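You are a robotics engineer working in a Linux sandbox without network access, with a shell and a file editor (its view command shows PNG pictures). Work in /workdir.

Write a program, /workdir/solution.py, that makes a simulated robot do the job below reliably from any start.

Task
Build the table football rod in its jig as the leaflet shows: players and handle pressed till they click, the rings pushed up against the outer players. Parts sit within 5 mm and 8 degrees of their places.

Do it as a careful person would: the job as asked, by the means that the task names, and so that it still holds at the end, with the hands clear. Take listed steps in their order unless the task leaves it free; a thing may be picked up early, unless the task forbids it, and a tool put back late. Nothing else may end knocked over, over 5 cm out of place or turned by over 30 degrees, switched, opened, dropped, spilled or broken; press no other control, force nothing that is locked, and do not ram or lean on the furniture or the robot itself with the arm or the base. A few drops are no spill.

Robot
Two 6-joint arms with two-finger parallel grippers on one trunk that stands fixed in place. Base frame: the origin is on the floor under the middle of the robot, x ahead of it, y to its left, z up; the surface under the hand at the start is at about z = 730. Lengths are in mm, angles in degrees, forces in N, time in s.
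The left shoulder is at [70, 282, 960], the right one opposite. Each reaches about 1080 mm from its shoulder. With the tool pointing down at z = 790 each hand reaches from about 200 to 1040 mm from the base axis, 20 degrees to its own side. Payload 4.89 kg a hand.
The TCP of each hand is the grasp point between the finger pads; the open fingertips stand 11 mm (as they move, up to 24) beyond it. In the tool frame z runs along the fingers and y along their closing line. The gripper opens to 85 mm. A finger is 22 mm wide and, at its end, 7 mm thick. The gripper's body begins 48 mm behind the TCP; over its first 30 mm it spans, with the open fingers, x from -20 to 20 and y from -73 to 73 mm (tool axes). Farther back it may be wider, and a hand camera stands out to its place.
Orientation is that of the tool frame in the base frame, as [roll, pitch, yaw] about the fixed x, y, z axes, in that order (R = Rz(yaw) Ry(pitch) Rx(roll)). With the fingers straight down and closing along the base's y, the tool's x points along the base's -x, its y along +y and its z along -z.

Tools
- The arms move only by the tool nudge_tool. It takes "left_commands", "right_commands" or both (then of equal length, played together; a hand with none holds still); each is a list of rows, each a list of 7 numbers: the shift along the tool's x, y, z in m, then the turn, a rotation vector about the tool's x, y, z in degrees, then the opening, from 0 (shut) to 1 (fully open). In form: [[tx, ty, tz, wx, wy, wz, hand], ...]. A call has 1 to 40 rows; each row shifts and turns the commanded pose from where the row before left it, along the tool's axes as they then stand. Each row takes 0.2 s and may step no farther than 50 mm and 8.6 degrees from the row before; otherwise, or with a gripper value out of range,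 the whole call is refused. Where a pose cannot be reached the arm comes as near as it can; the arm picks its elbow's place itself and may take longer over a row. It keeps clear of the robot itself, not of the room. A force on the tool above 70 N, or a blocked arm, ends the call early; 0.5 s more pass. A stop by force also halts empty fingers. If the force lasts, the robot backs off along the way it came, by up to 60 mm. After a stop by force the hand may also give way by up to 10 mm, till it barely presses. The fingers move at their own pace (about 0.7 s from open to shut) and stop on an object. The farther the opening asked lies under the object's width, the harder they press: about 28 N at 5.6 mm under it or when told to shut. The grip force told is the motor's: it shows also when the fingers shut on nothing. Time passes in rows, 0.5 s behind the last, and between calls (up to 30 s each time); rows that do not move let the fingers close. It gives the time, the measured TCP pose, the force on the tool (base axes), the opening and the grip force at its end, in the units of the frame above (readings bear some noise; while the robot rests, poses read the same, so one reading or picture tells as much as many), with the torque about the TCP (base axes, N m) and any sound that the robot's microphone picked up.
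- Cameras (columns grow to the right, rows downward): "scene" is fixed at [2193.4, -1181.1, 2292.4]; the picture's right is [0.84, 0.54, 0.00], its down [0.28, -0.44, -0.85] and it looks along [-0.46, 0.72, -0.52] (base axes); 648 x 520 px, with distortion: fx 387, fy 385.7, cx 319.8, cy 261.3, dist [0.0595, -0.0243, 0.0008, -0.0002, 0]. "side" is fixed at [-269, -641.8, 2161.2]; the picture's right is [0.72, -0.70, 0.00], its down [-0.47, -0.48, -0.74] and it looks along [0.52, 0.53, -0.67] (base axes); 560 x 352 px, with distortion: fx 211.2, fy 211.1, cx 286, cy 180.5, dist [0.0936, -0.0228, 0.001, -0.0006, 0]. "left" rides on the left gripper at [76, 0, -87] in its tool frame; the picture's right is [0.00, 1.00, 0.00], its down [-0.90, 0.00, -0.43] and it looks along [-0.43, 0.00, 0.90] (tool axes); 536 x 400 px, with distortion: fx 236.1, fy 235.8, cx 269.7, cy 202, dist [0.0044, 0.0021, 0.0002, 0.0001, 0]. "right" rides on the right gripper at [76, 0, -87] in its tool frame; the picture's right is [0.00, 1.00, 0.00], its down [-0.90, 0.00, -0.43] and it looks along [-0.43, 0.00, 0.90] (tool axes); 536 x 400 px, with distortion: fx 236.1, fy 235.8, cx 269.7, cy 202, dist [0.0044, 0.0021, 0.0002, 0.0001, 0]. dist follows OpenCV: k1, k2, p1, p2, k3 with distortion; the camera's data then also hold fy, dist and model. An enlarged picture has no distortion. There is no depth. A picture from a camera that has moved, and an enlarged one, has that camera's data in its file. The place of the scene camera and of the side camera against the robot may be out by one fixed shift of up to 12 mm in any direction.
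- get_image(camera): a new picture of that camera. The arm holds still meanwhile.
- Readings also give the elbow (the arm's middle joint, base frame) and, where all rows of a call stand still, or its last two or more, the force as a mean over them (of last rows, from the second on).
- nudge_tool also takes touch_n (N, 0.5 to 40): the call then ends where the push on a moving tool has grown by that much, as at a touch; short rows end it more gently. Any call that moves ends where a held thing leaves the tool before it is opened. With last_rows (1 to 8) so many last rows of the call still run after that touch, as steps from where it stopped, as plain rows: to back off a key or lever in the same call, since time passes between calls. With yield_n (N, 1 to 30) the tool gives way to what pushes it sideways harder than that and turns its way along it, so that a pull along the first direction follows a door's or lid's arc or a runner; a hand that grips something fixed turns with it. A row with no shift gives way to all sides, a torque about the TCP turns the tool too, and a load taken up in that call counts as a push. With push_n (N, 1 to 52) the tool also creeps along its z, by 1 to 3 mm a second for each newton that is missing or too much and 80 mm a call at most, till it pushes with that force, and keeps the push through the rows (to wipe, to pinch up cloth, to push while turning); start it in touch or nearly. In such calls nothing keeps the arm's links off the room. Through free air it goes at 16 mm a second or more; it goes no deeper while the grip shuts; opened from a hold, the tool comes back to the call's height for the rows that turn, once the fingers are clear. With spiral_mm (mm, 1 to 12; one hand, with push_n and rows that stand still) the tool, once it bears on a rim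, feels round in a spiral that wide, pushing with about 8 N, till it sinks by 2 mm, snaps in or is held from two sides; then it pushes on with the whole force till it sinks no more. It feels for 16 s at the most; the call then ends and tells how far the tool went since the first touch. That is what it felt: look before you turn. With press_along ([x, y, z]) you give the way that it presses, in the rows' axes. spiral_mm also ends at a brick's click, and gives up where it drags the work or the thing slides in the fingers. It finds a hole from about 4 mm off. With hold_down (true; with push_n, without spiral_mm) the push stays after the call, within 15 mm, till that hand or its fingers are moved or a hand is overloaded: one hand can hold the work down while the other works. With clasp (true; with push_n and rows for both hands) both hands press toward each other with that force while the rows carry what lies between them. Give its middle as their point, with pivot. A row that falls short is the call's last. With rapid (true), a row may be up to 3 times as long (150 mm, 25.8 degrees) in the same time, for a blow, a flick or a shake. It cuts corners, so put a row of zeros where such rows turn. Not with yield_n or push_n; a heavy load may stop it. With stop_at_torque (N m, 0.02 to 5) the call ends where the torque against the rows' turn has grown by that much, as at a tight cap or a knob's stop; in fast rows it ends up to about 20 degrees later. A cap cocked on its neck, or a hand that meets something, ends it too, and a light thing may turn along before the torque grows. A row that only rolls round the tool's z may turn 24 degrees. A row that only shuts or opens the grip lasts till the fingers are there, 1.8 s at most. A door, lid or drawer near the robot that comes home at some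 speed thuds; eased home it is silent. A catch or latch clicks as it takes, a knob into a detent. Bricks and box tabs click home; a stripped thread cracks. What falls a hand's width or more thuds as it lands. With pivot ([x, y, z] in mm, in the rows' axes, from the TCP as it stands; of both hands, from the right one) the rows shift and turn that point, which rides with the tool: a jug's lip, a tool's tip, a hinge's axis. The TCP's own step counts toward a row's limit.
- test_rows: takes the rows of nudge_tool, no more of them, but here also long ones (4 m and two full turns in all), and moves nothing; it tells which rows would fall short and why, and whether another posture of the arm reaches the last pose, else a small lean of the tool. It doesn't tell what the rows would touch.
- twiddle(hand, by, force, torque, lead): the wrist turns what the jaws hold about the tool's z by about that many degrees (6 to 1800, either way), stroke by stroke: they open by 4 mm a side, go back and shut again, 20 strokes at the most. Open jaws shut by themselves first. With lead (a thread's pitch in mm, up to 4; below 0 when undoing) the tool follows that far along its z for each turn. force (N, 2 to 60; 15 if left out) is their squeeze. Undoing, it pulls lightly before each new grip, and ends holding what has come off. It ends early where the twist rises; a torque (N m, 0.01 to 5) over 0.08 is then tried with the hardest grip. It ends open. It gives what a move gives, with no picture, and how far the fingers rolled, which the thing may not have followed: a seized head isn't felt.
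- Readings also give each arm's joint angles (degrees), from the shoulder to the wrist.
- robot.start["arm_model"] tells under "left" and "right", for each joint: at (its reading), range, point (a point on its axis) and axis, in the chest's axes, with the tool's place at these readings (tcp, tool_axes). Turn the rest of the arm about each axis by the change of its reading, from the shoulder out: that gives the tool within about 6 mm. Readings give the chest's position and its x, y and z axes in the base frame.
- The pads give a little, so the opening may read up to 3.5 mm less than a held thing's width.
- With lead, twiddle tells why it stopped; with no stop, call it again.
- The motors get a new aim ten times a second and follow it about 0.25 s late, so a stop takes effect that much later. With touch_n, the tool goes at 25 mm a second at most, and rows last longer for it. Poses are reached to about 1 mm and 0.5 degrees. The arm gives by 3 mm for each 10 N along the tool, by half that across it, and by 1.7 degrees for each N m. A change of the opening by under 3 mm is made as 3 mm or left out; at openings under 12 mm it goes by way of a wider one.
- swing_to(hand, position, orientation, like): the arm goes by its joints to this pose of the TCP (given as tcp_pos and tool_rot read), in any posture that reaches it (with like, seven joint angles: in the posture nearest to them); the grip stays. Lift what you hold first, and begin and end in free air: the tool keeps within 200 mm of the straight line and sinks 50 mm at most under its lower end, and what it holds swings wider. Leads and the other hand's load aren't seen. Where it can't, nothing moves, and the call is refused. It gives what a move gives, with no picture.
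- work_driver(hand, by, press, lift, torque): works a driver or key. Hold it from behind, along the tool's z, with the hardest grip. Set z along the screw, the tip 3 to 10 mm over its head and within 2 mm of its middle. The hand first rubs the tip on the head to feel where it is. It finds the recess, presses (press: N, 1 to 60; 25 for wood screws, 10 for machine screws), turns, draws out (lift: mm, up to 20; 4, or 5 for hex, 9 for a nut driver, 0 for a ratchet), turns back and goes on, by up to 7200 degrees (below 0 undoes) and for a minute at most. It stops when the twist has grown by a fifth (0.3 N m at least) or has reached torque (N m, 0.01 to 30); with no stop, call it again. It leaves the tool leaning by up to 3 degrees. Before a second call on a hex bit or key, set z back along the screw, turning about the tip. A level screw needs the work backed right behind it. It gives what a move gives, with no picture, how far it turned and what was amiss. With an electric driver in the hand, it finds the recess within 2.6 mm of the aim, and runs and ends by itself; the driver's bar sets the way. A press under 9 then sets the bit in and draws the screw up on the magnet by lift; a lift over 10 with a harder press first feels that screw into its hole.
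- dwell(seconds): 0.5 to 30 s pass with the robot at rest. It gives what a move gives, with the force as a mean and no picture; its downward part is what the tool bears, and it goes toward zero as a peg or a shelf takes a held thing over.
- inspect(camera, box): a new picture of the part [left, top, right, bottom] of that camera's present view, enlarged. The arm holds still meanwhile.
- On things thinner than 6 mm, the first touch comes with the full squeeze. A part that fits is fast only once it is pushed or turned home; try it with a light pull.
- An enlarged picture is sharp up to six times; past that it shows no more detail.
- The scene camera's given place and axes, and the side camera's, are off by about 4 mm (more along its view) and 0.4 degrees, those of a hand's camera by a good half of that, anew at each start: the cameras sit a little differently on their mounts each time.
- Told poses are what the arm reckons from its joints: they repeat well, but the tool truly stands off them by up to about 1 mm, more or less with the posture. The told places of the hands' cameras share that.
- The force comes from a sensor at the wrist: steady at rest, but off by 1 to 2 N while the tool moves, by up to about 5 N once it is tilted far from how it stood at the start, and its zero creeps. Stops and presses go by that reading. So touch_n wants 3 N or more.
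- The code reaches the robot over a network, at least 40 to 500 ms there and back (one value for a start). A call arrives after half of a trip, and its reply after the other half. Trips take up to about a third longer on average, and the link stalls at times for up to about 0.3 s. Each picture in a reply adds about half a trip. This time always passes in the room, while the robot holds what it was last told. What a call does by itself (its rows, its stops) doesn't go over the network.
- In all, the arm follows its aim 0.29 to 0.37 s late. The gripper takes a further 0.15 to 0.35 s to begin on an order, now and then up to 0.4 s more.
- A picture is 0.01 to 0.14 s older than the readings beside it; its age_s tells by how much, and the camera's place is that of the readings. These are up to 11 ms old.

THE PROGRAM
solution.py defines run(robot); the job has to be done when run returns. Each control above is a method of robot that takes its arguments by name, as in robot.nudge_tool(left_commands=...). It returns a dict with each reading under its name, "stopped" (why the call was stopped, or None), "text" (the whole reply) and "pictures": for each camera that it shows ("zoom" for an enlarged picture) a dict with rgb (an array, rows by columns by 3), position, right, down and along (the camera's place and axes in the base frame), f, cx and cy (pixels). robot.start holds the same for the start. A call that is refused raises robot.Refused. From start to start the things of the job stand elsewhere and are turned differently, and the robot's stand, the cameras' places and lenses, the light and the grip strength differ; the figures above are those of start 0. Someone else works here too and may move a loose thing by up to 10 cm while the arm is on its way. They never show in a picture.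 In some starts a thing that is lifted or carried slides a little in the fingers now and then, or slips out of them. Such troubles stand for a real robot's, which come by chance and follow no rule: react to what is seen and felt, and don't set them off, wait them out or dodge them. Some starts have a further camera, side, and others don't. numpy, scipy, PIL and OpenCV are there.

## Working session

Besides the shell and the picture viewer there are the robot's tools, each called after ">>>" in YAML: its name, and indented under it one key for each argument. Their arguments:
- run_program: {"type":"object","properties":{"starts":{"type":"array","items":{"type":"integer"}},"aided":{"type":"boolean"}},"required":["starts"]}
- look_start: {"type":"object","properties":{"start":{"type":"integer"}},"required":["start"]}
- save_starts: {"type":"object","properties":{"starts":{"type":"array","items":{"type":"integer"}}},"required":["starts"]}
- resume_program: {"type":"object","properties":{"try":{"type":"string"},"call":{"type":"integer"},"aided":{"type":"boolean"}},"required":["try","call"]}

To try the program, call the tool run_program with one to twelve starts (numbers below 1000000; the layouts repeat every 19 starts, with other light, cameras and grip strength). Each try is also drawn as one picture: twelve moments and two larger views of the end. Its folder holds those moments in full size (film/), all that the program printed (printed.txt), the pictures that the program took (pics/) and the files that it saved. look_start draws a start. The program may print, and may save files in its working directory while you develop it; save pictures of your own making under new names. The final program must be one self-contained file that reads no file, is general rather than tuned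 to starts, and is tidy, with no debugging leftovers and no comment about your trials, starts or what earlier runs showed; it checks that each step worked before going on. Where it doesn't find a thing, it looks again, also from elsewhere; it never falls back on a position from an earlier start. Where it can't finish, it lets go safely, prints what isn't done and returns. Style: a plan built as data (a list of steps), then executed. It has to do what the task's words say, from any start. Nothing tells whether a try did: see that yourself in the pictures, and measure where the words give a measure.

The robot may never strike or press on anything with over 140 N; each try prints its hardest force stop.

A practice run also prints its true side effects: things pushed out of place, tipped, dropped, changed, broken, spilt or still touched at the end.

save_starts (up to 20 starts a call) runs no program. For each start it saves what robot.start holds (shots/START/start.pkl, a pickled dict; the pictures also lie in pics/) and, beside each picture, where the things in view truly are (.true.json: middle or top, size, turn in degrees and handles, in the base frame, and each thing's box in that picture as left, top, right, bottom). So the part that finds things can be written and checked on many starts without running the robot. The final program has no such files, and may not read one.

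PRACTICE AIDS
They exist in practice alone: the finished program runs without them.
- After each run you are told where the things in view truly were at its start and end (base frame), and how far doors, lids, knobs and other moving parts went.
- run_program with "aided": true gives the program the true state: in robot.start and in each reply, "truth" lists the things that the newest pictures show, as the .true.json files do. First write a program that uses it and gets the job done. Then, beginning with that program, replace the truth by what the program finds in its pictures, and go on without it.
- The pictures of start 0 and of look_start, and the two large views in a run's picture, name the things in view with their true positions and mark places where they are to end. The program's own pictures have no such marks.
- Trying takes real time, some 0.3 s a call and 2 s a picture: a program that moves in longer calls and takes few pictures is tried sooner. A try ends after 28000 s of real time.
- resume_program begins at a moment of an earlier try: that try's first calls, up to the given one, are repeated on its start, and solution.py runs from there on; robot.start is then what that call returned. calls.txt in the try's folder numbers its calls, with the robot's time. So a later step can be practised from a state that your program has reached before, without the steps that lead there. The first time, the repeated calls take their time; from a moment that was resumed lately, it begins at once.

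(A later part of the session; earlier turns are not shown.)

```bash
cd /workdir; cat src/p2_picture.py src/p3_sight.py src/p4_parts.py
```

```text
# ------------------------------------------------------------------ matching shapes to pictures

def ramp(value, low, high):
    return np.clip((value - low) / (high - low), 0, 1)


def colour_shares(rgb):
    """How much each pixel looks like each material, judged against the green of the table so that light cancels."""
    red, green, blue = np.moveaxis(np.log(cv2.GaussianBlur(rgb, (0, 0), 0.7) + 8), -1, 0)
    table = (green - red > 0.15) & (green - blue > 0.03) & (green > np.log(45))
    a, b, light = (value - (np.median(value[table]) if table.sum() > 500 else usual)
                   for value, usual in ((red - green, -0.35), (blue - green, -0.22), (green, np.log(135))))
    hue, shade = a + 0.33 * b, light - 1.1 * b    # both stay the same in a shadow
    green = ramp(hue, 0.32, 0.18) * ramp(b, 0.3, 0.15)
    shares = {"green": green,
              "other": 1 - green,
              "red": ramp(hue, 0.75, 1.15) * ramp(light + a, -0.6, -0.2),
              "white": ramp(light + 2 * b, -0.1, 1.1) * ramp(hue, 0.1, 0.25) * ramp(hue, 0.9, 0.6),
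              "black": ramp(light + np.maximum(np.maximum(a - 0.45, b - 0.25), 0), -0.25, -0.65) * ramp(shade, -0.5, -0.9),
              "blue": ramp(b - a, 0.35, 0.65),
              "wood": ramp(hue, 0.2, 0.35) * ramp(hue, 1.1, 0.85) * ramp(shade, -0.5, -0.1),
              "brown": ramp(hue, 0.35, 0.5) * ramp(hue, 1.4, 1.1) * ramp(shade, 0.3, -0.4) * ramp(shade, -1.3, -0.9)}
    return {name: np.float32(share) for name, share in shares.items()}


class Picture:
    """A hand camera's picture. `mount` is the camera's offset from its told place, shared by all its pictures."""

    def __init__(self, data, mount, gripper):
        self.rgb = np.asarray(data["rgb"], np.float32)
        self.told = frame(data["position"])
        axes = np.column_stack([data["right"], data["down"], data["along"]])
        self.told[:3, :3] = Rotation.from_matrix(axes).as_matrix()
        self.mount, self.gripper = mount, gripper
        self.focal = np.array([data["f"], data.get("fy", data["f"])], float)
        self.centre = np.array([data["cx"], data["cy"]], float)
        self.dist = data.get("dist", np.zeros(5))
        self.tone = cv2.GaussianBlur(np.log(self.rgb + 25), (0, 0), 0.7)

    @cached_property
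    def colours(self):
        return colour_shares(self.rgb)

    @property
    def pose(self):
        return self.told @ self.mount

    def project(self, points):
        local = carry(inverse(self.pose), points)
        x, y = np.moveaxis(local[..., :2] / np.maximum(local[..., 2:], 1), -1, 0)
        k1, k2, p1, p2, k3 = self.dist
        r2 = np.minimum(x * x + y * y, 2.2)
        scale = 1 + r2 * (k1 + r2 * (k2 + r2 * k3))
        bent = np.stack([x * scale + 2 * p1 * x * y + p2 * (r2 + 2 * x * x),
                         y * scale + 2 * p2 * x * y + p1 * (r2 + 2 * y * y)], -1)
        return self.centre + self.focal * bent

    def sees(self, points, hiders=()):
        pixels = self.project(points)
        seen = ((pixels > 2) & (pixels < np.array(self.rgb.shape[1::-1]) - 3)).all(-1)
        seen[seen] = ~blocked(points[seen], self.pose[:3, 3], [self.gripper, *hiders])
        return seen

    @staticmethod
    def sample(image, pixels):
        flat = pixels.reshape(-1, pixels.shape[-2], 2).astype(np.float32)
        values = cv2.remap(image, flat, None, cv2.INTER_LINEAR, borderMode=cv2.BORDER_REPLICATE)
        return values.reshape(*pixels.shape[:-1], -1)

    def visible_edges(self, thing, hiders):
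        a, b = carry(thing.pose, thing.kind.shape.outline(carry(inverse(thing.pose), self.pose[:3, 3])))
        hiders = [thing, *hiders]
        keep = self.sees(0.8 * a + 0.2 * b, hiders) & self.sees(0.2 * a + 0.8 * b, hiders)
        keep &= np.linalg.norm(self.project(a) - self.project(b), axis=1) > 1
        return a[keep], b[keep]

    def across_edges(self, a, b, pose, offsets, width):
        """The step in colour at offsets (mm) across each edge a-b, the size of a pixel there, and how the
        edge's offset changes with small moves of the shape at `pose` and of the camera."""
        middle, pa, pb = (a + b) / 2, self.project(a), self.project(b)
        normal = unit(pb - pa)[:, ::-1] * [1, -1]
        pixel = np.maximum(carry(inverse(self.pose), middle)[:, 2], 30) / self.focal[0]
        line = pa[:, None] + np.linspace(0.1, 0.9, 7)[:, None] * (pb - pa)[:, None]
        grid = line[:, :, None] + offsets[:, None] * (normal / pixel[:, None])[:, None, None]
        reach = (np.maximum(0.7, width / pixel)[:, None] * normal)[:, None, None]
        step = (self.sample(self.tone, grid + reach) - self.sample(self.tone, grid - reach)).mean(1)
        moves = [about @ frame(d[:3], d[3:]) @ inverse(about)
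                 for about, size in ((pose, 0.01), (self.pose, -0.01)) for d in np.eye(6) * size]
        slopes = [dot(self.project(carry(move, middle)) - self.project(middle), normal) * pixel / 0.01 for move in moves]
        return np.linalg.norm(step, axis=-1), pixel, np.stack(slopes, 1)


def locate(pictures, kind, guess, loose, hiders=(), loose_mount=(0, 0, 0, 0, 0, 0)):
    """Matches a shape's edges, starting from a guess with the spreads `loose` (mm and degrees, in its own axes).

    Gives the pose and the share of edges that are borne out. With `loose_mount` it also corrects the camera's mount.
    """
    spread, state = np.r_[loose, loose_mount].astype(float), np.zeros(12)
    mount, chance = pictures[0].mount.copy(), np.random.default_rng(0)

    def apply():
        shift = state * spread
        pictures[0].mount[:] = mount @ frame(shift[6:9], shift[9:])
        return guess @ frame(shift[:3], shift[3:6])

    def measure(offsets, width):
        pose = apply()
        edges = [(picture, *picture.visible_edges(Thing(kind, pose), hiders)) for picture in pictures]
        found = [picture.across_edges(a, b, pose, offsets, width) for picture, a, b in edges if len(a)]
        if sum(len(steps) for steps, _, _ in found) < 6:
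            raise LookupError
        steps, pixel, slopes = (np.concatenate(values) for values in zip(*found))
        return steps / kind.shape.contrast, pixel, slopes * spread

    try:
        _, pixel, slopes = measure(np.zeros(1), 0.2)
        doubt, fine = np.sqrt((slopes ** 2).sum(1).mean()), max(0.3, 0.5 * np.median(pixel))
        for scale in (1.0, 0.5, 0.25, 0.12):
            if doubt * scale > fine:
                offsets = np.linspace(-1, 1, 61) * 3 * doubt * scale
                steps, _, slopes = measure(offsets, 0.2 + 0.15 * doubt * scale)
                tries = chance.normal(size=(4000, 12)) * scale * np.linspace(0, 1, 4000)[:, None] ** 0.2
                index = np.clip(np.rint(30 + tries @ slopes.T / (offsets[1] - offsets[0])), 0, 60).astype(int)
                score = np.log1p(np.minimum(steps, 5))[np.arange(len(steps)), index].mean(1)
                state += tries[np.argmax(score - 0.01 * (((state + tries) ** 2) * (spread > 0)).sum(1))]
        for reach in np.array([4.0, 2.5, 2.0]) * fine:
            offsets = np.linspace(-1.3, 1.3, 27) * reach
            steps, pixel, slopes = measure(offsets, 0.2)
            found, weight = strongest_steps(steps, offsets, reach)
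            noise, change = np.hypot(0.15, 0.25 * pixel), np.zeros(12)
            for softness in (3.0, 2.0, 1.5, 1.2, 1.0, 1.0):
                miss = (found - slopes @ change) / noise
                trust = 0.3 * weight / noise ** 2 / (1 + (miss / softness) ** 2)
                normal = slopes.T @ (slopes * trust[:, None]) + np.eye(12)
                change = np.linalg.solve(normal, slopes.T @ (trust * found) - state)
            state += change
    except LookupError:
        state[:] = 0
        return apply(), 0.0
    return apply(), float(np.mean(weight * (np.abs(miss) < 2.2)))


def strongest_steps(steps, offsets, reach):
    """For each edge the offset of its best peak, and how clear that is (0 to 1)."""
    inner = steps[:, 1:-1]
    peaks = (inner >= steps[:, :-2]) & (inner > steps[:, 2:])
    score = peaks * np.sqrt(np.minimum(inner, 5)) * np.exp(-0.7 * (offsets[1:-1] / reach) ** 2)
    best, rows = score.argmax(1) + 1, np.arange(len(steps))
    before, top, after = (steps[rows, best + k] for k in (-1, 0, 1))
    between = np.clip(0.5 * (before - after) / np.minimum(before - 2 * top + after, -1e-9), -1, 1)
    return offsets[best] + between * (offsets[1] - offsets[0]), (score.max(1) > 0) * top ** 2 / (top ** 2 + 0.36)


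# ------------------------------------------------------------------ spotting things by their colours

class TopView:
    """The colour shares on a level plane, averaged over the pictures so that moving shadows and glints fade."""

    CORNER, SIZE, CELL = np.array([100.0, -860.0]), (520, 800), 2.0

    def __init__(self, pictures, height):
        self.height, self.layers, self.shares = height, [], {}
        cells = np.moveaxis(np.indices(np.array(self.SIZE) // 4), 0, -1) * 4 + 1.5
        spots = np.dstack([cells * self.CELL + self.CORNER, np.full(cells.shape[:2], height)])
        for picture in pictures:
            steepness = unit(picture.pose[:3, 3] - spots)[..., 2]
            seen = steepness > 0.5
            seen[seen] = picture.sees(spots[seen])
            weight = cv2.erode(seen.astype(np.uint8), np.ones((2, 2))) * steepness ** 6
            pixels, weight = (cv2.resize(np.float32(a), self.SIZE[::-1]) for a in (picture.project(spots), weight))
            self.layers.append((picture, pixels, weight))

    def share(self, colour):
        """NaN where no picture shows the plane."""
        if colour not in self.shares:
            total = sum(weight for _, _, weight in self.layers)
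            summed = sum(weight * picture.sample(picture.colours[colour], pixels)[..., 0]
                         for picture, pixels, weight in self.layers)
            self.shares[colour] = summed / np.where(total > 0.01, total, np.nan)
        return self.shares[colour]

    def at(self, colour, points):
        cells = np.clip(np.rint((points[:, :2] - self.CORNER) / self.CELL), 0, np.subtract(self.SIZE, 1)).astype(int)
        return self.share(colour)[cells[:, 0], cells[:, 1]]

    def table(self):
        """The cells within the outline of the green top."""
        green = cv2.morphologyEx(np.uint8(self.share("green") > 0.7), cv2.MORPH_OPEN, np.ones((13, 13)))
        return cv2.fillConvexPoly(green, cv2.convexHull(cv2.findNonZero(green)), 1) > 0 if green.any() else green > 0

    def mean(self, colour, cells, points, yaw=0.0):
        """The mean share at the points of a thing that stands turned by `yaw` at each of the cells; NaN if unseen."""
        shifts = np.rint(points @ level((0, 0, 0), yaw)[:2, :2].T / self.CELL).astype(int) @ (self.SIZE[1], 1)
        values = self.share(colour).take((cells @ (self.SIZE[1], 1))[:, None] + shifts, mode="clip")
        count = np.isfinite(values).sum(1)
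        return np.where(count >= 0.5 * len(points), np.nansum(values, 1) / np.maximum(count, 1), np.nan)

    def spot(self, looks, yaws, least, within):
        """Where the looks fit, as (score, pose) pairs from the best down. A look is a colour, the points that have it,
        and groups of points that don't."""
        anchor = looks[0][1].mean(0)
        cells = np.argwhere((self.share(looks[0][0]) > 0.3) & within)
        cells = cells[(cells % max(1, int(np.sqrt(len(cells) / 6000))) == 0).all(1)]
        scores = np.zeros((len(cells), len(yaws)))
        for k, yaw in enumerate(yaws):
            for colour, inside, outsides in looks:
                there, *around = (self.mean(colour, cells, points - anchor, yaw) for points in (inside, *outsides))
                scores[:, k] += np.nan_to_num(there - np.fmax.reduce([np.zeros(len(cells)), *around])) / len(looks)
        found, best = [], scores.max(1)
        while len(cells) and best.max() > least:
            k = best.argmax()
            pose = level([*cells[k] * self.CELL + self.CORNER, self.height], yaws[scores[k].argmax()])
            found.append((best[k], pose @ frame([*-anchor, 0])))
            best[np.linalg.norm(cells - cells[k], axis=1) * self.CELL < 25] = 0
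        return found


def patch(xs, ys, counts=(4, 4)):
    return np.array([(x, y) for x in np.linspace(*xs, counts[0]) for y in np.linspace(*ys, counts[1])])


def block(colour, xs, half, ends=True):
    """The look of a block of one colour with less of it at its sides, and beyond its ends."""
    inner = (xs[0] + 3, xs[1] - 3)
    count = int(np.clip((xs[1] - xs[0]) // 8, 3, 30))
    outsides = [patch(inner, (y, y), (count, 1)) for y in (-half - 8, half + 8)]
    outsides += [patch((x, x), (4 - half, half - 4), (1, 5)) for x in (xs[0] - 9, xs[1] + 9) if ends]
    return colour, patch(inner, (3 - half, half - 3), (count, 5)), outsides


def shell_looks(front):
    stripe, chest = patch((26, 29), (-10, 10), (2, 5)), patch((35, 39), (-12, 12), (2, 5))
    return [block("red", (0, 22), 16.9, ends=False), block("white", (-20, 0), 13.9), block("red", (-47.6, -31.8), 9.9),
            block("black", (-64, -47.6), 12), ("red", chest, [patch((52, 58), (-6, 6), (2, 3))]),
            ("red", chest, [stripe]) if front else ("red", stripe, [])]


def rod_looks():
    def line(first, last, y=0):
        return patch((first, last), (y, y), (10, 1))
    return [("other", line(-190, 190), []),
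            *[("other", line(200 * s, 292 * s), [line(200 * s, 292 * s, y) for y in (-16, 16)]) for s in (-1, 1)],
            *[("other", line(286 * s, 296 * s), [line(304 * s, 314 * s)]) for s in (-1, 1)]]


def jig_looks():
    inside = [patch((-62, 58), (-212, 212), (2, 12)), patch((-40, 40), (-212, 212), (4, 2)), patch((0, 0), (-140, 140))]
    outsides = [patch((x, x), (-212, 212), (1, 12)) for x in (-86, 82)] + [patch((-62, 58), (y, y)) for y in (-237, 237)]
    return [("wood", np.vstack(inside), outsides)]


def leaflet_looks():
    return [("other", patch((8, 20), (-200, 200), (2, 20)), [patch((-6, -12), (-200, 200), (2, 20))]),
            *[("other", patch((6, 16), (185 * s, 203 * s)), [patch((0, 10), (218 * s, 232 * s))]) for s in (-1, 1)],
            ("white", patch((8, 60), (-200, 200), (4, 20)), [])]


# ------------------------------------------------------------------ the things of the job

@dataclass(eq=False)
class Kind:
    name: str
    shape: Shape
    looks: tuple = ()
    count: int = 1
    length: float = 0.0
    radius: float = 0.0       # of a part that is round about its x
    grips: tuple = ()         # x and z of the fingertips, and the width between them
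    squeeze: float = 0.0      # the opening asked for while it is held


@dataclass(eq=False)
class Thing:
    kind: Kind
    pose: np.ndarray


def ring(name, colour, count, bore, profile, grip, squeeze=0.0):
    half, radius = np.max(profile, axis=0)
    return Kind(name, ring_shape(bore, profile), [block(colour, (-half, half), radius)], count, 2 * half, radius,
                (grip,), squeeze)


JIG = Kind("jig", jig_shape(), jig_looks())
LEAFLET = Kind("leaflet", leaflet_shape(), leaflet_looks())
BACK = Kind("back shell", shell_shape(False), shell_looks(False), 3, 128, grips=((-15, 3, 27.9), (20, 3, 33.9)))
FRONT = Kind("front shell", shell_shape(True), shell_looks(True), 3, 128,
             grips=((-15, 2.5, 27.9), (-34, 2.5, 20.7), (54, 2.5, 18.6)))
ROD = Kind("rod", rod_shape(), rod_looks(), 1, 600, 8, ((0, -10, 16),))
SPACER = ring("spacer", "white", 2, 9.2, bevelled(15.07, 6.06), (5.5, -7, 30))
BUFFER = ring("buffer", "black", 2, 8.5, [(3.5 * k - 14, 16 + k % 2) for k in range(9)], (0, -8, 33.5), squeeze=31.5)
BEARING = ring("bearing", "blue", 1, 9.2, bevelled(18.05, 10.06), (2, -9, 36))
HANDLE = Kind("handle", handle_shape(), [block("brown", (-50, 50), 16), block("brown", (-50, 50), 16, ends=False)],
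              1, 100, 16, ((15, -8, 31.8),))
RINGS, SHELLS = (SPACER, BUFFER, BEARING), (BACK, FRONT)
ROD_PLACE = level((GROOVE, -COLLARS, AXIS), -90)


def covered(kind, pose, things):
    """Whether the middle of a thing lies over or under one of the things."""
    points = carry(pose, [(x, y, 0) for x in np.array([-0.3, 0, 0.3]) * kind.length for y in (-7, 0, 7)])
    return blocked(points + (0, 0, 60), points - (0, 0, 60), things).mean() > 0.2


def nearest_pictures(pictures, pose, count):
    ends = carry(pose, [(-15, 0, 0), (0, 0, 0), (15, 0, 0)])
    return sorted((p for p in pictures if p.sees(ends).all()), key=lambda p: distance(p.pose, pose))[:count]


def recognise(kind, pictures, spot, hiders):
    """The best match, as pose and support, for a part that lies about where its colours were spotted."""
    if not pictures:
        return spot, 0.0
    guess = raised(spot, -12 * (kind in SHELLS))
    turns = (0, 90) if kind in RINGS else (0, 180) if kind.radius else (0,)
    loose = (6, 4, 2, 0, 0, 1 if kind is ROD else 10 if kind.radius else 4)
    return max((locate(pictures, kind, guess @ level((0, 0, 0), turn), loose, hiders) for turn in turns),
               key=lambda match: match[1])


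def find_parts(pictures, table, within, known):
    """The loose parts that the pictures show, apart from the known things."""
    views = {height: TopView(pictures, table + height) for height in (12, 20, 28)}
    found = []
    for group in ((ROD,), SHELLS, (BEARING, BUFFER), (SPACER,), (HANDLE,)):
        spots = []
        for kind in group:
            height, yaws, least = ((28, np.arange(45, 136), 0.65) if kind is ROD else
                                   (12, np.arange(0, 360, 5), 0.5) if kind in SHELLS else (20, np.arange(0, 180, 10), 0.22))
            if any(missing(kind, known) for kind in group):
                spots += [(score, kind, pose) for score, pose in views[height].spot(kind.looks, yaws, least, within)]
        hiders = known + found
        spots = [spot for spot in sorted(spots, key=lambda spot: -spot[0]) if not covered(*spot[1:], hiders[1:])]
        matches = []
        for score, kind, spot in spots:
            if len(matches) < sum(missing(k, known) for k in group) + 3 and not covered(kind, spot, [t for _, t in matches]):
                pose, support = recognise(kind, nearest_pictures(pictures, spot, 2), spot, hiders)
                if support > 0.35:
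                    matches.append((score + support, Thing(kind, pose)))
        for _, thing in sorted(matches, key=lambda match: -match[0]):
            if missing(thing.kind, known + found) and not covered(thing.kind, thing.pose, (known + found)[1:]):
                found.append(thing)
    return found


def missing(kind, things):
    return kind.count - sum(thing.kind is kind for thing in things)
```

```bash
cd /workdir; cat src/p5_arm.py src/p7_plan.py src/dbg.py res.py build.sh
```

```text
# ------------------------------------------------------------------ an arm

class Trouble(Exception):
    """Something did not go as planned."""


class Arm:
    def __init__(self, robot, side):
        start = robot.start
        self.robot, self.side, self.outward = robot, side, 1 if side == "left" else -1
        self.base = np.add(start["arm_model"][side]["point"][0][:2], start["chest position"][:2])
        self.opening, self.clicks = 85.0, 0
        self.load = None          # what the fingers hold, in the tool's axes
        self.least_width = 0.0    # under this the load is gone
        self.jig = None           # where this arm finds the jig
        self.mount = np.eye(4)
        self.read(start)
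        self.aim = self.pose      # where the tool stands but for the chance error of each move
        self.camera = Picture(start["pictures"][side], self.mount, None)
        self.camera.told = inverse(self.pose) @ self.camera.told

    def read(self, reply):
        self.pose = frame(reply[self.side + "_tcp_pos"])
        self.pose[:3, :3] = Rotation.from_euler("xyz", reply[self.side + "_tool_rot"], degrees=True).as_matrix()
        self.width, self.force = reply[self.side + "_grip_width"], np.array(reply[self.side + "_wrist_force"])
        self.clicks += "snap" in reply["text"] or "click" in reply["text"]

    def held(self):
        """The load where it is now, as a list."""
        return [Thing(self.load.kind, self.pose @ self.load.pose)] if self.load else []

    def look(self, at=None, span=0.0):
        """A picture, or an enlarged one of the `span` mm around a point."""
        if at is None:
            data = self.robot.get_image(camera=self.side)["pictures"][self.side]
        else:
            point = carry(inverse(self.pose), at)
            half = span * self.camera.focal * (1, 0.75) / np.linalg.norm(point - self.camera.pose[:3, 3])
            middle = np.clip(self.camera.project(point), half, self.camera.rgb.shape[1::-1] - half)
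            box = [int(edge) for edge in (*(middle - half), *(middle + half))]
            data = self.robot.inspect(camera=self.side, box=box)["pictures"]["zoom"]
        return Picture(data, self.mount, Thing(Kind("gripper", gripper_shape(self.width)), self.pose))

    def bearing(self, pose):
        return np.degrees(np.arctan2(*(pose[:2, 3] - self.base)[::-1]))

    def heading(self, pose):
        """The tool's yaw, counted the way that the wrist can turn."""
        return self.bearing(pose) + (yaw_of(pose) - self.bearing(pose) + 180) % 360 - 180

    def reach(self, pose):
        return np.linalg.norm(pose[:2, 3] - self.base)

    def rows(self, poses, step=45.0, turn=7.5):
        """Rows through the poses in straight lines that bend only to keep away from the shoulder."""
        rows, last = [], self.aim
        for start, goal in zip([self.aim, *poses], poses):
            swing, shift = self.heading(goal) - self.heading(start), goal[:3, 3] - start[:3, 3]
            rest = turn_of(inverse(start) @ frame(turn=(0, 0, -swing)) @ goal)
            count = int(max(np.linalg.norm(shift) / step, (abs(swing) + np.linalg.norm(rest)) / turn)) + 1
            for share in np.arange(1, count + 1) / count:
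                pose = frame(turn=(0, 0, swing * share)) @ start @ frame(turn=rest * share)
                pose[:3, 3] = start[:3, 3] + shift * share
                nearest = min(self.reach(start), self.reach(goal), 330)
                pose[:2, 3] = self.base + (pose[:2, 3] - self.base) * max(1, nearest / self.reach(pose))
                rows.append(self.row(inverse(last) @ pose))
                last = pose
        return rows

    def row(self, change):
        return np.r_[change[:3, 3] / 1000, turn_of(change), self.opening / 85].tolist()

    def can_reach(self, poses):
        rows = self.rows(poses, step=300, turn=60)
        try:
            return "fall short" not in self.robot.test_rows(**{self.side + "_commands": rows})["text"]
        except self.robot.Refused:
            return False

    def play(self, rows, **options):
        """Runs the rows and tells whether they were stopped."""
        for first in range(0, len(rows), 40):
            reply = self.robot.nudge_tool(**{self.side + "_commands": rows[first:first + 40]}, **options)
            self.read(reply)
            for row in rows[first:first + 40]:
                self.aim = self.aim @ frame(np.multiply(row[:3], 1000), row[3:6])
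            miss = inverse(self.aim) @ self.pose
            trust = 1 if reply["stopped"] or not slight(miss, 1.3) else 0.35
            self.aim = self.aim @ frame(miss[:3, 3] * trust, turn_of(miss) * trust)
            if self.load and self.width < self.least_width:
                name, self.load = self.load.kind.name, None
                raise Trouble(f"the {name} slipped out of the fingers")
            if reply["stopped"]:
                return True
        return False

    def go(self, *poses, within=1.3):
        """Moves through free air, then makes up for what is left over."""
        for _ in range(3):
            if self.play(self.rows(poses)):
                raise Trouble(f"the {self.side} arm was stopped on its way")
            poses = poses[-1:]
            if slight(inverse(self.pose) @ poses[0], within):
                return
        if distance(self.pose, poses[0]) > within + 2:
            raise Trouble(f"the {self.side} arm falls short")

    def feel(self, pose, force, step=2.0):
        """Moves slowly toward the pose and tells whether the tool met something on the way."""
        return self.play(self.rows([pose], step) + [self.row(np.eye(4))] * 2, touch_n=force)

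    def press(self, direction, limit=42.0, most=21.0):
        """Presses on by small steps till a click or the limit, eases off again and tells whether it clicked."""
        step, clicks, before, steps = self.pose[:3, :3].T @ direction * 1.5, self.clicks, self.force, 0
        while self.clicks == clicks and (before - self.force) @ direction < limit and 1.5 * steps < most:
            self.play([self.row(frame(step))])
            steps += 1
        while (before - self.force) @ direction > 4 and steps:
            self.play([self.row(frame(-step))])
            steps -= 1
        return self.clicks > clicks

    def grip(self, opening):
        self.opening = opening
        self.play([self.row(np.eye(4))])

    def grasp(self, load, width):
        self.grip(load.kind.squeeze)
        self.least_width = load.kind.squeeze + 0.4 if load.kind.squeeze else width - 3.5
        if not self.least_width < self.width < width + 2.5:
            note("width", self.width)
            self.grip(width + 10)
            raise Trouble(f"the fingers missed the {load.kind.name}")
        self.load = load

    def release(self):
        self.load = None
        self.grip(self.width + 10)


# ------------------------------------------------------------------ the plan

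@dataclass
class Step:
    text: str
    action: object
    kind: Kind = None
    place: np.ndarray = None    # in the jig's axes


def on_rod(y):
    """The place of a ring or the handle; its x points away from the middle."""
    return level((GROOVE, y, AXIS), np.copysign(90, y))


PLAYERS = tuple(zip(("left", "middle", "right"), NESTS))
PLAN = [
    Step("find the jig and the parts", Job.survey),
    *(Step(f"lay the {name} back shell", Job.lay, BACK, level((0, y, PEDESTAL))) for name, y in PLAYERS),
    Step("make room for the rod", Job.clear_way, ROD, ROD_PLACE),
    Step("lay the rod", Job.lay, ROD, ROD_PLACE),
    *(Step(f"{verb} the {name} front shell", action, FRONT, level((0, y, AXIS)))
      for name, y in PLAYERS for verb, action in (("lay", Job.lay), ("press", Job.press))),
    Step("thread the left spacer", Job.thread, SPACER, on_rod(213)),
    Step("thread the left buffer", Job.thread, BUFFER, on_rod(233)),
    Step("thread the right spacer", Job.thread, SPACER, on_rod(-213)),
    Step("thread the right buffer", Job.thread, BUFFER, on_rod(-233)),
    Step("thread the bearing", Job.thread, BEARING, on_rod(-257)),
    Step("put the handle on", Job.thread, HANDLE, on_rod(-335)),
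    Step("press the handle home", Job.push_up, HANDLE, on_rod(-335)),
    Step("push the right rings up", Job.push_up, BEARING, on_rod(-257)),
    Step("push the left rings up", Job.push_up, BUFFER, on_rod(233)),
]
ATTEMPTS = 4


def carry_out(job, step, troubles):
    """Does one step, recovering and trying again where something goes wrong."""
    for attempt in range(ATTEMPTS):
        try:
            if attempt:
                job.recover()
            note("STEP", step.text)
            step.action(job, step.kind, step.place)
            return True
        except troubles as trouble:
            print(f"Trouble in '{step.text}': {trouble}")
    return False


def run(robot):
    job, troubles, steps = Job(robot), (Trouble, robot.Refused), list(PLAN)
    while steps and carry_out(job, steps[0], troubles):
        steps.pop(0)
    try:
        job.recover()
        for arm in job.arms.values():
            job.park(arm)
    except troubles as trouble:
        print(f"Trouble in clearing the hands: {trouble}")
    print("Not done: " + "; ".join(step.text for step in steps) if steps else "The rod is built.")


import pickle, time, sys, base64, zlib
LOG, STATES, NOTES = [], {}, open("notes.txt", "w", buffering=1)
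RESUME = None
_locate, _run, _carry_out, _print = locate, run, carry_out, print


def note(*items):
    def show(v):
        if isinstance(v, np.ndarray) and v.shape == (4, 4):
            return "(%.1f %.1f %.1f | %.1f %.1f %.1f)" % (*v[:3, 3], *turn_of(v))
        if isinstance(v, np.ndarray):
            return "[" + " ".join("%.1f" % x for x in v) + "]"
        return "%.2f" % v if isinstance(v, (float, np.floating)) else str(v)
    _print(*map(show, items), file=NOTES)


def print(*items):
    _print(*items)
    _print(*items, file=NOTES)


def locate(pictures, kind, guess, loose, hiders=(), loose_mount=(0, 0, 0, 0, 0, 0)):
    pics = [(p.told.copy(), p.centre, p.mount.copy(), p.gripper.pose, p.gripper.kind.shape.solids[0, 1] * 2 + 1) for p in pictures]
    out = _locate(pictures, kind, guess, loose, hiders, loose_mount)
    LOG.append(dict(pics=pics, kind=kind.name, guess=guess.copy(), loose=np.array(loose), by=sys._getframe(1).f_code.co_name,
                    hiders=[(t.kind.name, t.pose.copy()) for t in hiders], out=out))
    return out


def carry_out(job, step, troubles):
    spy = job.arms["left"].robot
    dump = lambda things: [(t.kind.name, t.pose.copy()) for t in things]
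    STATES[step.text] = dict(call=spy.n, fixed=dump(job.fixed), built=dump(job.built), loose=dump(job.loose), surveys=job.surveys,
                             out=[a.side for a in job.out],
                             arms={s: dict(jig=a.jig, mount=a.mount.copy(), opening=a.opening, aim=a.aim, pose=a.pose) for s, a in job.arms.items()})
    note("AT call", spy.n, "cpu", time.process_time())
    return _carry_out(job, step, troubles)


class Spy:
    def __init__(self, robot):
        self._r, self.start, self.Refused, self.known, self.n, self.last = robot, robot.start, robot.Refused, [], 0, None
        self.see(robot.start, True)

    def see(self, reply, quiet=False):
        self.truth = reply.get("truth") or []
        for t in self.truth:
            c = np.array(t["centre"])
            if not any(n == t["name"] and np.abs(c - k).max() < 3 for n, k in self.known):
                self.known.append((t["name"], c))
                if not quiet and "nozzle" not in t["name"]:
                    note("      TRUE", t["name"], t["centre"], t["yaw"], t["tilt"], t["foot_top_z"])

    def __getattr__(self, name):
        def call(**k):
            self.n += 1
            reply = getattr(self._r, name)(**k)
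            if name in ("get_image", "inspect"):
                self.see(reply)
            elif name == "nudge_tool":
                self.last, text = reply, reply["text"]
                if "heard" in text or (reply["stopped"] and "as much as was asked" not in str(reply["stopped"])):
                    note("      CALL", self.n, reply.get("clock"), str(reply["stopped"])[:100], text[text.find("heard"):][:40].split("\n")[0] if "heard" in text else "")
            return reply
        return call


def resumed_job(spy):
    state, start = pickle.loads(zlib.decompress(base64.b64decode(RESUME)))
    kinds = {k.name: k for k in (JIG, LEAFLET, BACK, FRONT, ROD, SPACER, BUFFER, BEARING, HANDLE)}
    spy.start, spy.n = start, state["call"]
    job = Job(spy)
    for name in ("fixed", "built", "loose"):
        setattr(job, name, [Thing(kinds[k], p) for k, p in state[name]])
    job.surveys, job.out = state["surveys"], [job.arms[s] for s in state["out"]]
    for s, a in job.arms.items():
        d = state["arms"][s]
        a.jig, a.opening, a.aim, a.pose = d["jig"], d["opening"], d["aim"], d["pose"]
        a.mount[:] = d["mount"]
    return job, state["step"]


def run(robot):
    global Job, PLAN
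    spy = Spy(robot)
    STATES["start"] = {k: v for k, v in robot.start.items() if k != "pictures"}
    if not RESUME:
        STATES["start"]["pictures"] = {s: {**robot.start["pictures"][s], "rgb": np.zeros_like(robot.start["pictures"][s]["rgb"])} for s in ("left", "right")}
    try:
        if RESUME:
            job, text = resumed_job(spy)
            STATES["start"] = spy.start
            if "experiment" in globals():
                return experiment(job, spy)
            Job = lambda robot: job
            PLAN = PLAN[[s.text for s in PLAN].index(text):]
        _run(spy)
    finally:
        pickle.dump(LOG, open("log.pkl", "wb"))
        pickle.dump(STATES, open("states.pkl", "wb"))
"""python3 res.py RUN 'step text' [exp.py]: builds a solution.py that resumes at that step"""
import sys,glob,pickle,base64,zlib,subprocess
subprocess.run('bash build.sh',shell=True)
d=glob.glob(f'runs/{sys.argv[1]}*')[0]; S=pickle.load(open(d+'/states.pkl','rb'))
k=[k for k in S if sys.argv[2] in k][0]; st=dict(S[k],step=k)
with open('solution.py','a') as f:
    f.write('\nRESUME = %r\n'%base64.b64encode(zlib.compress(pickle.dumps((st,S['start'])))).decode())
    if len(sys.argv)>3: f.write(open(sys.argv[3]).read())
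print(d,k,'call',st['call'])
cd /workdir; cat src/p[0-7]_*.py src/dbg.py > solution.py; python3 -c "import ast;ast.parse(open('solution.py').read())"; python3 -m pyflakes solution.py 2>/dev/null; wc -l solution.py
```

```bash
cd /workdir; cat src/p6_job.py
```

```text
# ------------------------------------------------------------------ the job

ALOFT, HIGH = TABLE + 104, TABLE + 310    # for carrying, and for looking over the table
LANE = 120.0                              # up to this x of the jig the hand can turn clear of the leaflet
VIEWS = ({"right": ((450, -520), (730, -520), (730, -130), (450, -130)), "left": ((730, 260), (450, 260))},
         {"right": ((420, -330), (600, -600), (760, -330), (600, -60)), "left": ((600, 400), (760, 90), (420, 90))})
JIG_VIEWS = (((10, 0, 160), 0, 0), ((0, 40, 150), 90, 0), ((0, 0, 110), 0, 35), ((0, -40, 150), -90, 0))
SEARCH = ((0, 0), (0, 0), (1, 0), (-1, 0), (0, 1), (0, -1), (1, 1), (-1, -1), (-1, 1), (1, -1), (0, 2), (0, -2))
SURE = 0.5                                # the support from which a match counts


def aloft(pose):
    return raised(pose, max(0, ALOFT - pose[2, 3]))


def grip_pose(grip, yaw=0, tilt=0):
    """The tool in a part's axes."""
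    x, z, width = grip
    return tool_pose((x, 0, z + 11 * abs(np.sin(np.radians(tilt)))), yaw, tilt) @ frame((0, 0, -fingertip(width)))


class Job:
    def __init__(self, robot):
        self.arms = {side: Arm(robot, side) for side in ("left", "right")}
        self.out = list(self.arms.values())    # the arms that are not parked
        self.fixed, self.built, self.loose = [], [], []
        self.surveys, self.ground, self.taken_from = 0, None, None

    # ---------------------------------------------------------- getting about

    def in_lane(self, pose):
        return frame((min(0, self.fixed[0].pose[0, 3] + LANE - pose[0, 3]), 0, 0)) @ pose if self.fixed else pose

    def route(self, start, goal):
        up, over = aloft(start), aloft(goal)
        if distance(up, over) < 50 and np.linalg.norm(turn_of(inverse(up) @ over)) < 20:
            return [up, over, goal]
        return [up, self.in_lane(up), self.in_lane(over), over, goal]

    def park(self, arm):
        if arm in self.out:
            up = aloft(arm.pose) if self.fixed else raised(arm.pose, max(0, HIGH - arm.pose[2, 3]))
            arm.go(up, self.in_lane(up), tool_pose((400, 560 * arm.outward, HIGH), 0, 15), within=8)
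            self.out.remove(arm)

    def make_way(self, arm):
        for other in self.arms.values():
            if other is not arm:
                self.park(other)

    def bring_out(self, arm):
        self.make_way(arm)
        self.out = [arm]

    def travel(self, arm, goal, within=1.3):
        self.bring_out(arm)
        arm.go(*self.route(arm.pose, goal), within=within)

    def nearest_arms(self, *poses):
        return sorted(self.arms.values(), key=lambda arm: max(map(arm.reach, poses)) - 60 * (arm in self.out))

    # ---------------------------------------------------------- looking

    def look_over_table(self):
        pictures = {}
        for side, views in VIEWS[self.surveys % len(VIEWS)].items():
            arm = self.arms[side]
            self.park(arm)
            self.bring_out(arm)
            arm.opening = 85
            for x, y in views:
                arm.go(tool_pose((x, y, HIGH), 0, 15), within=8)
                pictures.setdefault(side, []).append(arm.look())
        self.surveys += 1
        return pictures

    def find_jig(self, pictures):
        view = TopView(pictures["left"] + pictures["right"], TABLE + 14)
        spots = view.spot(JIG.looks, np.arange(-30, 31, 2), 0.5, view.table())[:4]
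        matches = [locate(pictures["right"], JIG, raised(spot, -14), (5, 5, 0, 0, 0, 1)) for _, spot in spots]
        if not matches:
            raise Trouble("the jig is not to be seen")
        return max(matches, key=lambda match: match[1])[0]

    def calibrate(self, arm, jig):
        """Finds the jig and the camera's mount together, from views with the tool turned different ways."""
        pictures = []
        for (x, y, z), yaw, tilt in JIG_VIEWS:
            self.travel(arm, jig @ tool_pose((x, y + 100 * arm.outward, z), yaw, tilt), within=8)
            pictures.append(arm.look())
        jig, _ = locate(pictures, JIG, jig, (2.5, 2.5, 2.5, 0.1, 0.1, 0.5), loose_mount=(2.5, 2.5, 2.5, 0.4, 0.4, 0.4))
        board = jig @ frame((0, 95 * arm.outward, 0)) @ grip_pose((15, BOARD, 0))
        arm.opening = 0
        self.travel(arm, raised(board, 14))
        if not arm.feel(raised(board, -6), 4):
            raise Trouble("the jig is not to be felt")
        note("felt", arm.pose[2, 3] - board[2, 3])
        jig = raised(jig, arm.pose[2, 3] - board[2, 3])
        for _ in range(2):
            jig, support = locate(pictures, JIG, jig, (1, 1, 0, 0.05, 0.05, 0.2), loose_mount=(1, 1, 1, 0.15, 0.15, 0.15))
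        note("calibrate", arm.side, jig, support, arm.mount)
        if support < SURE:
            arm.mount[:] = np.eye(4)
            raise Trouble("the jig is not made out")
        arm.jig = jig
        return pictures

    def survey(self, *_):
        """Finds the loose parts, and the first time the jig and the leaflet."""
        by_side = self.look_over_table()
        pictures = by_side["left"] + by_side["right"]
        if not all(arm.jig is not None for arm in self.arms.values()):
            self.fixed = [Thing(JIG, self.find_jig(by_side))]
            for arm in self.arms.values():
                pictures += self.calibrate(arm, self.fixed[0].pose)
                self.fixed[0].pose = arm.jig
        table = self.fixed[0].pose[2, 3]
        self.ground = TopView(pictures, table)
        within = self.ground.table()
        if missing(LEAFLET, self.fixed):
            spots = self.ground.spot(LEAFLET.looks, np.arange(-20, 21), 0.77, within)
            self.fixed += [Thing(LEAFLET, pose) for _, pose in spots[:1]]
        self.loose = find_parts(pictures, table, within, self.fixed + self.built)
        note("survey", *[item for thing in self.fixed + self.loose for item in ("\n   ", thing.kind.name, thing.pose)])

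    def hiders(self, arm, but=None):
        return [thing for thing in self.fixed[:1] + self.built + arm.held() if thing is not but]

    def find_load(self, arm, pictures):
        """Measures how the load sits in the fingers."""
        kind, pose = arm.load.kind, arm.pose @ arm.load.pose
        pitch = 1 if kind is ROD else 2
        tight = np.array([1.5, 0.6, 0.5 if kind.radius else 0.3, 0, 0.2 * pitch, 0.2 * pitch])
        matches = [locate(pictures, kind, pose, tight * wider, self.built) for wider in (1, (4, 1, 14, 0, 12, 1))]
        pose, support = matches[1] if matches[1][1] > matches[0][1] + 0.08 else matches[0]
        note("load", kind.name, inverse(arm.pose @ arm.load.pose) @ pose, matches[0][1], "wide", inverse(arm.pose @ arm.load.pose) @ matches[1][0], matches[1][1])
        if support > 0.35:
            arm.load.pose = inverse(arm.pose) @ pose

    # ---------------------------------------------------------- taking and leaving

    def clear_grasps(self, thing, place, obstacles):
        """The ways to take a thing that touch nothing else, the plainest first: the tool's pose, the hold, the width."""
        kind = thing.kind
        ends = sorted((0, 180), key=lambda end: -(thing.pose @ level((0, 0, 0), end))[:3, 0] @ place[:3, 0])
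        leans = (12, 0, -12) if kind is ROD else (0, 15, -15) if kind.radius else (0,)
        body = carry(thing.pose, kind.shape.edges[:, :3])
        if blocked(body + (0, 0, 6), body + (0, 0, 90), [t for t in obstacles if t.kind is not JIG]).any():
            return
        for tilt, lean, grip, end, flip in product((0, 15, -12, 30), leans, kind.grips, ends if kind in RINGS else (0,),
                                                   (0, 180) if kind in (BACK, FRONT, ROD) else (0,)):
            hold = grip_pose(grip, flip, tilt)
            tool, points = thing.pose @ level((0, 0, 0), end) @ frame(turn=(lean, 0, 0)) @ hold, hand_points(grip[2] + 10)
            down, up, back = (carry(pose, points) for pose in (tool, aloft(tool), self.in_lane(aloft(tool))))
            if not blocked(down, up, obstacles).any() and not blocked(up, back, obstacles).any():
                yield tool, inverse(hold), grip[2]

    def plan_grasp(self, thing, place):
        """The arm, tool pose, hold and width with which the thing can be brought to its place, or None."""
        others = [other for other in self.fixed + self.built + self.loose if other is not thing]
        target = self.fixed[0].pose @ place
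        for tool, hold, width in islice(self.clear_grasps(thing, target, others), 12):
            goals = [target @ frame((x, 0, 0)) @ inverse(hold) for x in ((0,) if thing.kind.length > 100 else (70, 0))]
            for arm in self.nearest_arms(tool, *goals):
                if max(map(arm.reach, [tool, *goals])) < 1000:
                    self.make_way(arm)
                    if arm.can_reach([*self.route(arm.pose, tool), *self.route(tool, goals[0]), *goals[1:]]):
                        return arm, tool, hold, width
        return None

    def take(self, thing, place):
        """Picks a thing up after a look from above and a close one. Gives the arm, or None if it isn't there."""
        kind, pictures = thing.kind, []
        for height, loose in ((80, (5, 5, 2, 0, 0, 5)), (32, (2, 2, 1.5, 0, 0, 2)), (0, None)):
            plan = self.plan_grasp(thing, place)
            if not plan:
                raise Trouble(f"the {kind.name} lies where no hand can take it")
            arm, tool, hold, width = plan
            arm.opening = width + 10
            if height or distance(arm.pose, raised(tool, 32)) > 8:
                self.travel(arm, raised(tool, height or 32))
            if height:
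                picture = arm.look(thing.pose[:3, 3], 100 if kind.length > 50 else 50)
                loose = np.array(loose) * (1, 1, 1, 0, 0, 0.15 if kind is ROD else 1)
                if kind in SHELLS and abs(thing.pose[2, 3] - arm.jig[2, 3]) < 5:
                    thing.pose[2, 3], loose[2] = arm.jig[2, 3], 0.1
                pose, support = locate([picture], kind, thing.pose, loose, self.hiders(arm))
                note("look", kind.name, inverse(thing.pose) @ pose, support)
                if support < SURE:
                    return None
                thing.pose = pose
        arm.go(raised(tool, 30))
        if arm.feel(tool, 6, step=5) and distance(arm.pose, tool) > 3:
            raise Trouble(f"the fingers met something above the {kind.name}")
        arm.grasp(Thing(kind, inverse(arm.pose) @ tool @ hold), width)
        arm.load.pose = frame((arm.load.pose[0, 3] - hold[0, 3], 0, arm.load.pose[2, 3] - hold[2, 3])) @ hold
        self.loose.remove(thing)
        self.taken_from = arm.pose @ arm.load.pose
        note("grasp", arm.side, arm.pose, arm.width, "at", thing.pose)
        return arm

    def fetch(self, kind, place):
        """Picks up the leftmost loose part of a kind, looking over the table again where it isn't found."""
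        for _ in range(4):
            things = sorted((thing for thing in self.loose if thing.kind is kind), key=lambda thing: -thing.pose[1, 3])
            arm = things and self.take(things[0], place)
            if arm:
                return arm
            self.survey()
        raise Trouble(f"no {kind.name} is to be found")

    def put_down(self, arm, pose):
        kind, tool = arm.load.kind, pose @ inverse(arm.load.pose)
        self.travel(arm, raised(tool, 20))
        arm.feel(raised(tool, -4), 4)
        self.loose.append(arm.held()[0])
        arm.release()

    def confirm(self, arm, kind, pose, loose):
        """Lifts the open hand and finds the part that it has left."""
        arm.go(raised(arm.pose, 45))
        found, support = locate([arm.look()], kind, pose, loose, self.hiders(arm))
        note("confirm", kind.name, inverse(pose) @ found, support)
        if support < 0.4:
            raise Trouble(f"the {kind.name} is not where it was left")
        return Thing(kind, found)

    def built_at(self, kinds, place):
        pose = self.fixed[0].pose @ place
        return min((thing for thing in self.built if thing.kind in kinds), key=lambda thing: distance(thing.pose, pose))

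    # ---------------------------------------------------------- the steps

    def clear_way(self, kind, place):
        """Moves aside the front shells that could not be taken from under the part once it lies in its place."""
        jig = self.fixed[0].pose
        for thing in [thing for thing in self.loose if thing.kind is FRONT]:
            obstacles = [Thing(kind, jig @ place), *(t for t in self.fixed + self.built + self.loose if t is not thing)]
            if any(self.clear_grasps(thing, jig, obstacles)):
                continue
            shifts = sorted(product(range(-240, 241, 30), repeat=2), key=np.linalg.norm)
            for pose in (frame((*shift, 0)) @ thing.pose for shift in shifts):
                points = carry(pose, np.c_[patch((-85, 85), (-45, 45), (12, 8)), np.zeros(96)])
                own = blocked(points + (0, 0, 30), points, [thing])
                if (self.ground.at("green", points[~own]) > 0.5).mean() > 0.93 and pose[0, 3] < jig[0, 3] + LANE \
                        and not blocked(points + (0, 0, 60), points, obstacles).any() \
                        and self.plan_grasp(thing, inverse(jig) @ pose):
                    arm = self.take(thing, inverse(jig) @ pose)
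                    if not arm:
                        raise Trouble("a front shell is not where it was")
                    self.put_down(arm, pose)
                    break

    def lay(self, kind, place):
        """Lowers a shell or the rod into its place, trying a little to each side till it sinks in."""
        arm = self.fetch(kind, place)
        for dx, dy in SEARCH:
            target = arm.jig @ place
            aside = -np.copysign(42, place[1, 3]) * (kind is FRONT)
            self.travel(arm, target @ frame((0, aside, 24)) @ inverse(arm.load.pose))
            pictures = [arm.look(), arm.look(carry(target, (-15, aside / 2, 10)), 80)]
            self.find_load(arm, pictures)
            if kind is FRONT:
                back = self.built_at([BACK], place)
                found, support = locate(pictures, BACK, raised(target, PEDESTAL - AXIS), (1, 0.8, 0.3, 0, 0, 0.5),
                                        self.hiders(arm, but=back))
                found = raised(found, AXIS - PEDESTAL)
            else:
                found, support = locate(pictures, JIG, arm.jig, (0.5, 0.5, 0.2, 0, 0, 0.05), self.hiders(arm)[1:])
                found = found @ place
            note("target", inverse(target) @ found, support)
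            target = found if support > 0.4 else target
            tool = target @ frame((dy, dx, 0) if kind is ROD else (dx, dy, 0)) @ inverse(arm.load.pose)
            arm.go(raised(tool, 24), raised(tool, 16))
            note("  near", inverse(raised(tool, 16)) @ arm.pose)
            arm.go(raised(tool, 9))
            note("  near", inverse(raised(tool, 9)) @ arm.pose)
            arm.feel(raised(tool, -3), 4)
            note("seat", inverse(tool) @ arm.pose, arm.force)
            if arm.pose[2, 3] - tool[2, 3] < 2:
                break
        else:
            raise Trouble(f"the {kind.name} does not sink into its place")
        arm.release()
        thing = self.confirm(arm, kind, target, (1.5, 1.5, 1.5, 0, *((0.15, 0.15) if kind is ROD else (1.5, 1))))
        miss = inverse(target) @ thing.pose
        if np.linalg.norm(miss[:3, 3]) > 3 or np.linalg.norm(turn_of(miss)) > 2.5:
            self.loose.append(thing)
            raise Trouble(f"the {kind.name} lies askew")
        self.built.append(thing)

    def press(self, kind, place):
        """Presses a front shell down with the shut fingers till it clicks."""
        arm = self.nearest_arms(self.fixed[0].pose @ place)[0]
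        tool = arm.jig @ place @ grip_pose((13, 14, 0))
        self.travel(arm, raised(tool, 20))
        arm.grip(0)
        if not arm.feel(raised(tool, -4), 4, step=3):
            raise Trouble(f"the {kind.name} is not there to be pressed")
        height = arm.pose[2, 3] - tool[2, 3]
        clicked = height < 2.5 and arm.press(-arm.jig[:3, 2])
        note("press", height, clicked, arm.pose[2, 3] - tool[2, 3])
        arm.go(raised(tool, 20))
        if not clicked:
            raise Trouble(f"the {kind.name} did not click")

    def thread(self, kind, place):
        """Slips a ring or the handle over the rod's end and slides it up to what is there."""
        arm = self.fetch(kind, place)
        rod = self.built_at([ROD], ROD_PLACE)
        to_end = level((0, 0, 0), yaw_of(place) - yaw_of(ROD_PLACE)) @ frame((ROD.length / 2 + kind.length / 2, 0, 0))
        entry = arm.jig @ ROD_PLACE @ to_end

        def tool(depth, dy=0, dz=0):
            return entry @ frame((-depth, dy, dz)) @ inverse(arm.load.pose)

        def close_look():
            picture = arm.look(carry(entry, (5 - kind.length / 2 * (kind is not HANDLE) - 35 * (kind is HANDLE), 0, 0)), 48)
            self.find_load(arm, [picture])
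            return picture

        self.travel(arm, tool(-12))
        for dy, dz in SEARCH:
            found, support = locate([close_look()], ROD, arm.jig @ ROD_PLACE, (2, 0.8, 0.2, 0, 0, 0), self.hiders(arm, but=rod))
            note("rod", inverse(arm.jig @ ROD_PLACE) @ found, support)
            entry = found @ to_end
            arm.go(tool(-4, dy, dz))
            before = arm.force
            touched = arm.feel(tool(12, dy, dz), 6, step=2)
            note("enter", dy, dz, touched, inverse(tool(0)) @ arm.pose, arm.force - before)
            if kind.squeeze:
                close_look()
            depth = -(inverse(entry) @ arm.held()[0].pose)[0, 3]
            if depth > 7:
                break
            arm.go(frame(entry[:3, 0] * (depth + 12)) @ arm.aim)
        else:
            raise Trouble(f"the {kind.name} does not go onto the rod")
        thing, hold, arm.load = arm.held()[0], arm.load.pose, None
        self.built.append(thing)
        home = frame(entry[:3, 0] * ((inverse(thing.pose) @ arm.jig @ place)[0, 3] - 2)) @ arm.aim
        for _ in range(3):
            touched = arm.feel(home, 6, step=4)
            note("slide", touched, inverse(home) @ arm.pose, arm.force - before)
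            if distance(arm.pose, home) < 5:
                break
        thing.pose = arm.pose @ hold
        arm.release()
        self.gap(arm, thing, place)

    def gap(self, arm, thing, place):
        """How far a part on the rod stands out beyond its place, reckoned from the outer player."""
        kind, nest = thing.kind, level((0, np.copysign(NESTS[0], place[1, 3]), AXIS))
        self.travel(arm, raised(thing.pose @ grip_pose(kind.grips[0]), 45))
        picture = arm.look()
        pose, support = locate([picture], kind, thing.pose, (4, 0.8, 0.5, 0, 0, 0.5), self.hiders(arm, but=thing))
        if support < 0.35:
            raise Trouble(f"the {kind.name} is not made out on the rod")
        thing.pose = pose
        player, sure = locate([picture], FRONT, arm.jig @ nest, (1, 1, 0.3, 0, 0, 0.5),
                              self.hiders(arm, but=self.built_at([FRONT], nest)))
        jig = frame(player[:3, 3] - (arm.jig @ nest)[:3, 3]) @ arm.jig if sure > SURE else arm.jig
        note("gap", kind.name, inverse(jig @ place) @ pose, support, sure)
        return (inverse(jig @ place) @ pose)[0, 3]

    def push_up(self, kind, place):
        """Pushes the outermost ring till the rings lie against the player, or the handle till it clicks."""
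        thing = self.built_at([kind], place)
        arm = self.nearest_arms(thing.pose)[0]
        behind = {BUFFER: (30, -6, 19), HANDLE: (66, -6, 0)}.get(kind)
        arm.opening = behind[2] if behind else kind.grips[0][2] + 10
        gap = self.gap(arm, thing, place)
        if gap < 1.2 and kind is not HANDLE:
            return
        axis = arm.jig @ place @ frame(((inverse(arm.jig @ place) @ thing.pose) @ (0, 0, 0, 1))[:3])
        tool, inward = axis @ grip_pose(behind or kind.grips[0]), -axis[:3, 0]
        arm.go(raised(tool, 40))
        if arm.feel(tool, 6, step=5) and distance(arm.pose, tool) > 3:
            raise Trouble(f"the fingers met something above the {kind.name}")
        if not behind:
            arm.grip(0)
        arm.feel(frame(inward * (gap + (8 if behind else 3))) @ tool, 6)
        note("pushed", inverse(tool) @ arm.pose)
        clicked = kind is HANDLE and arm.press(inward)
        note("pressed", inverse(tool) @ arm.pose)
        thing.pose = frame(inward * gap) @ thing.pose
        if behind:
            arm.go(frame(-3 * inward) @ arm.aim)
        else:
            arm.release()
        if kind is HANDLE and not clicked:
            raise Trouble("the handle did not click")
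        if abs(self.gap(arm, thing, place)) > (4 if kind is HANDLE else 2):
            raise Trouble(f"the {kind.name} is not yet home")

    def recover(self):
        """Puts back what is held and lifts the hands."""
        for arm in self.arms.values():
            if arm.load:
                self.put_down(arm, self.taken_from)
            arm.go(aloft(arm.pose), within=8)
```

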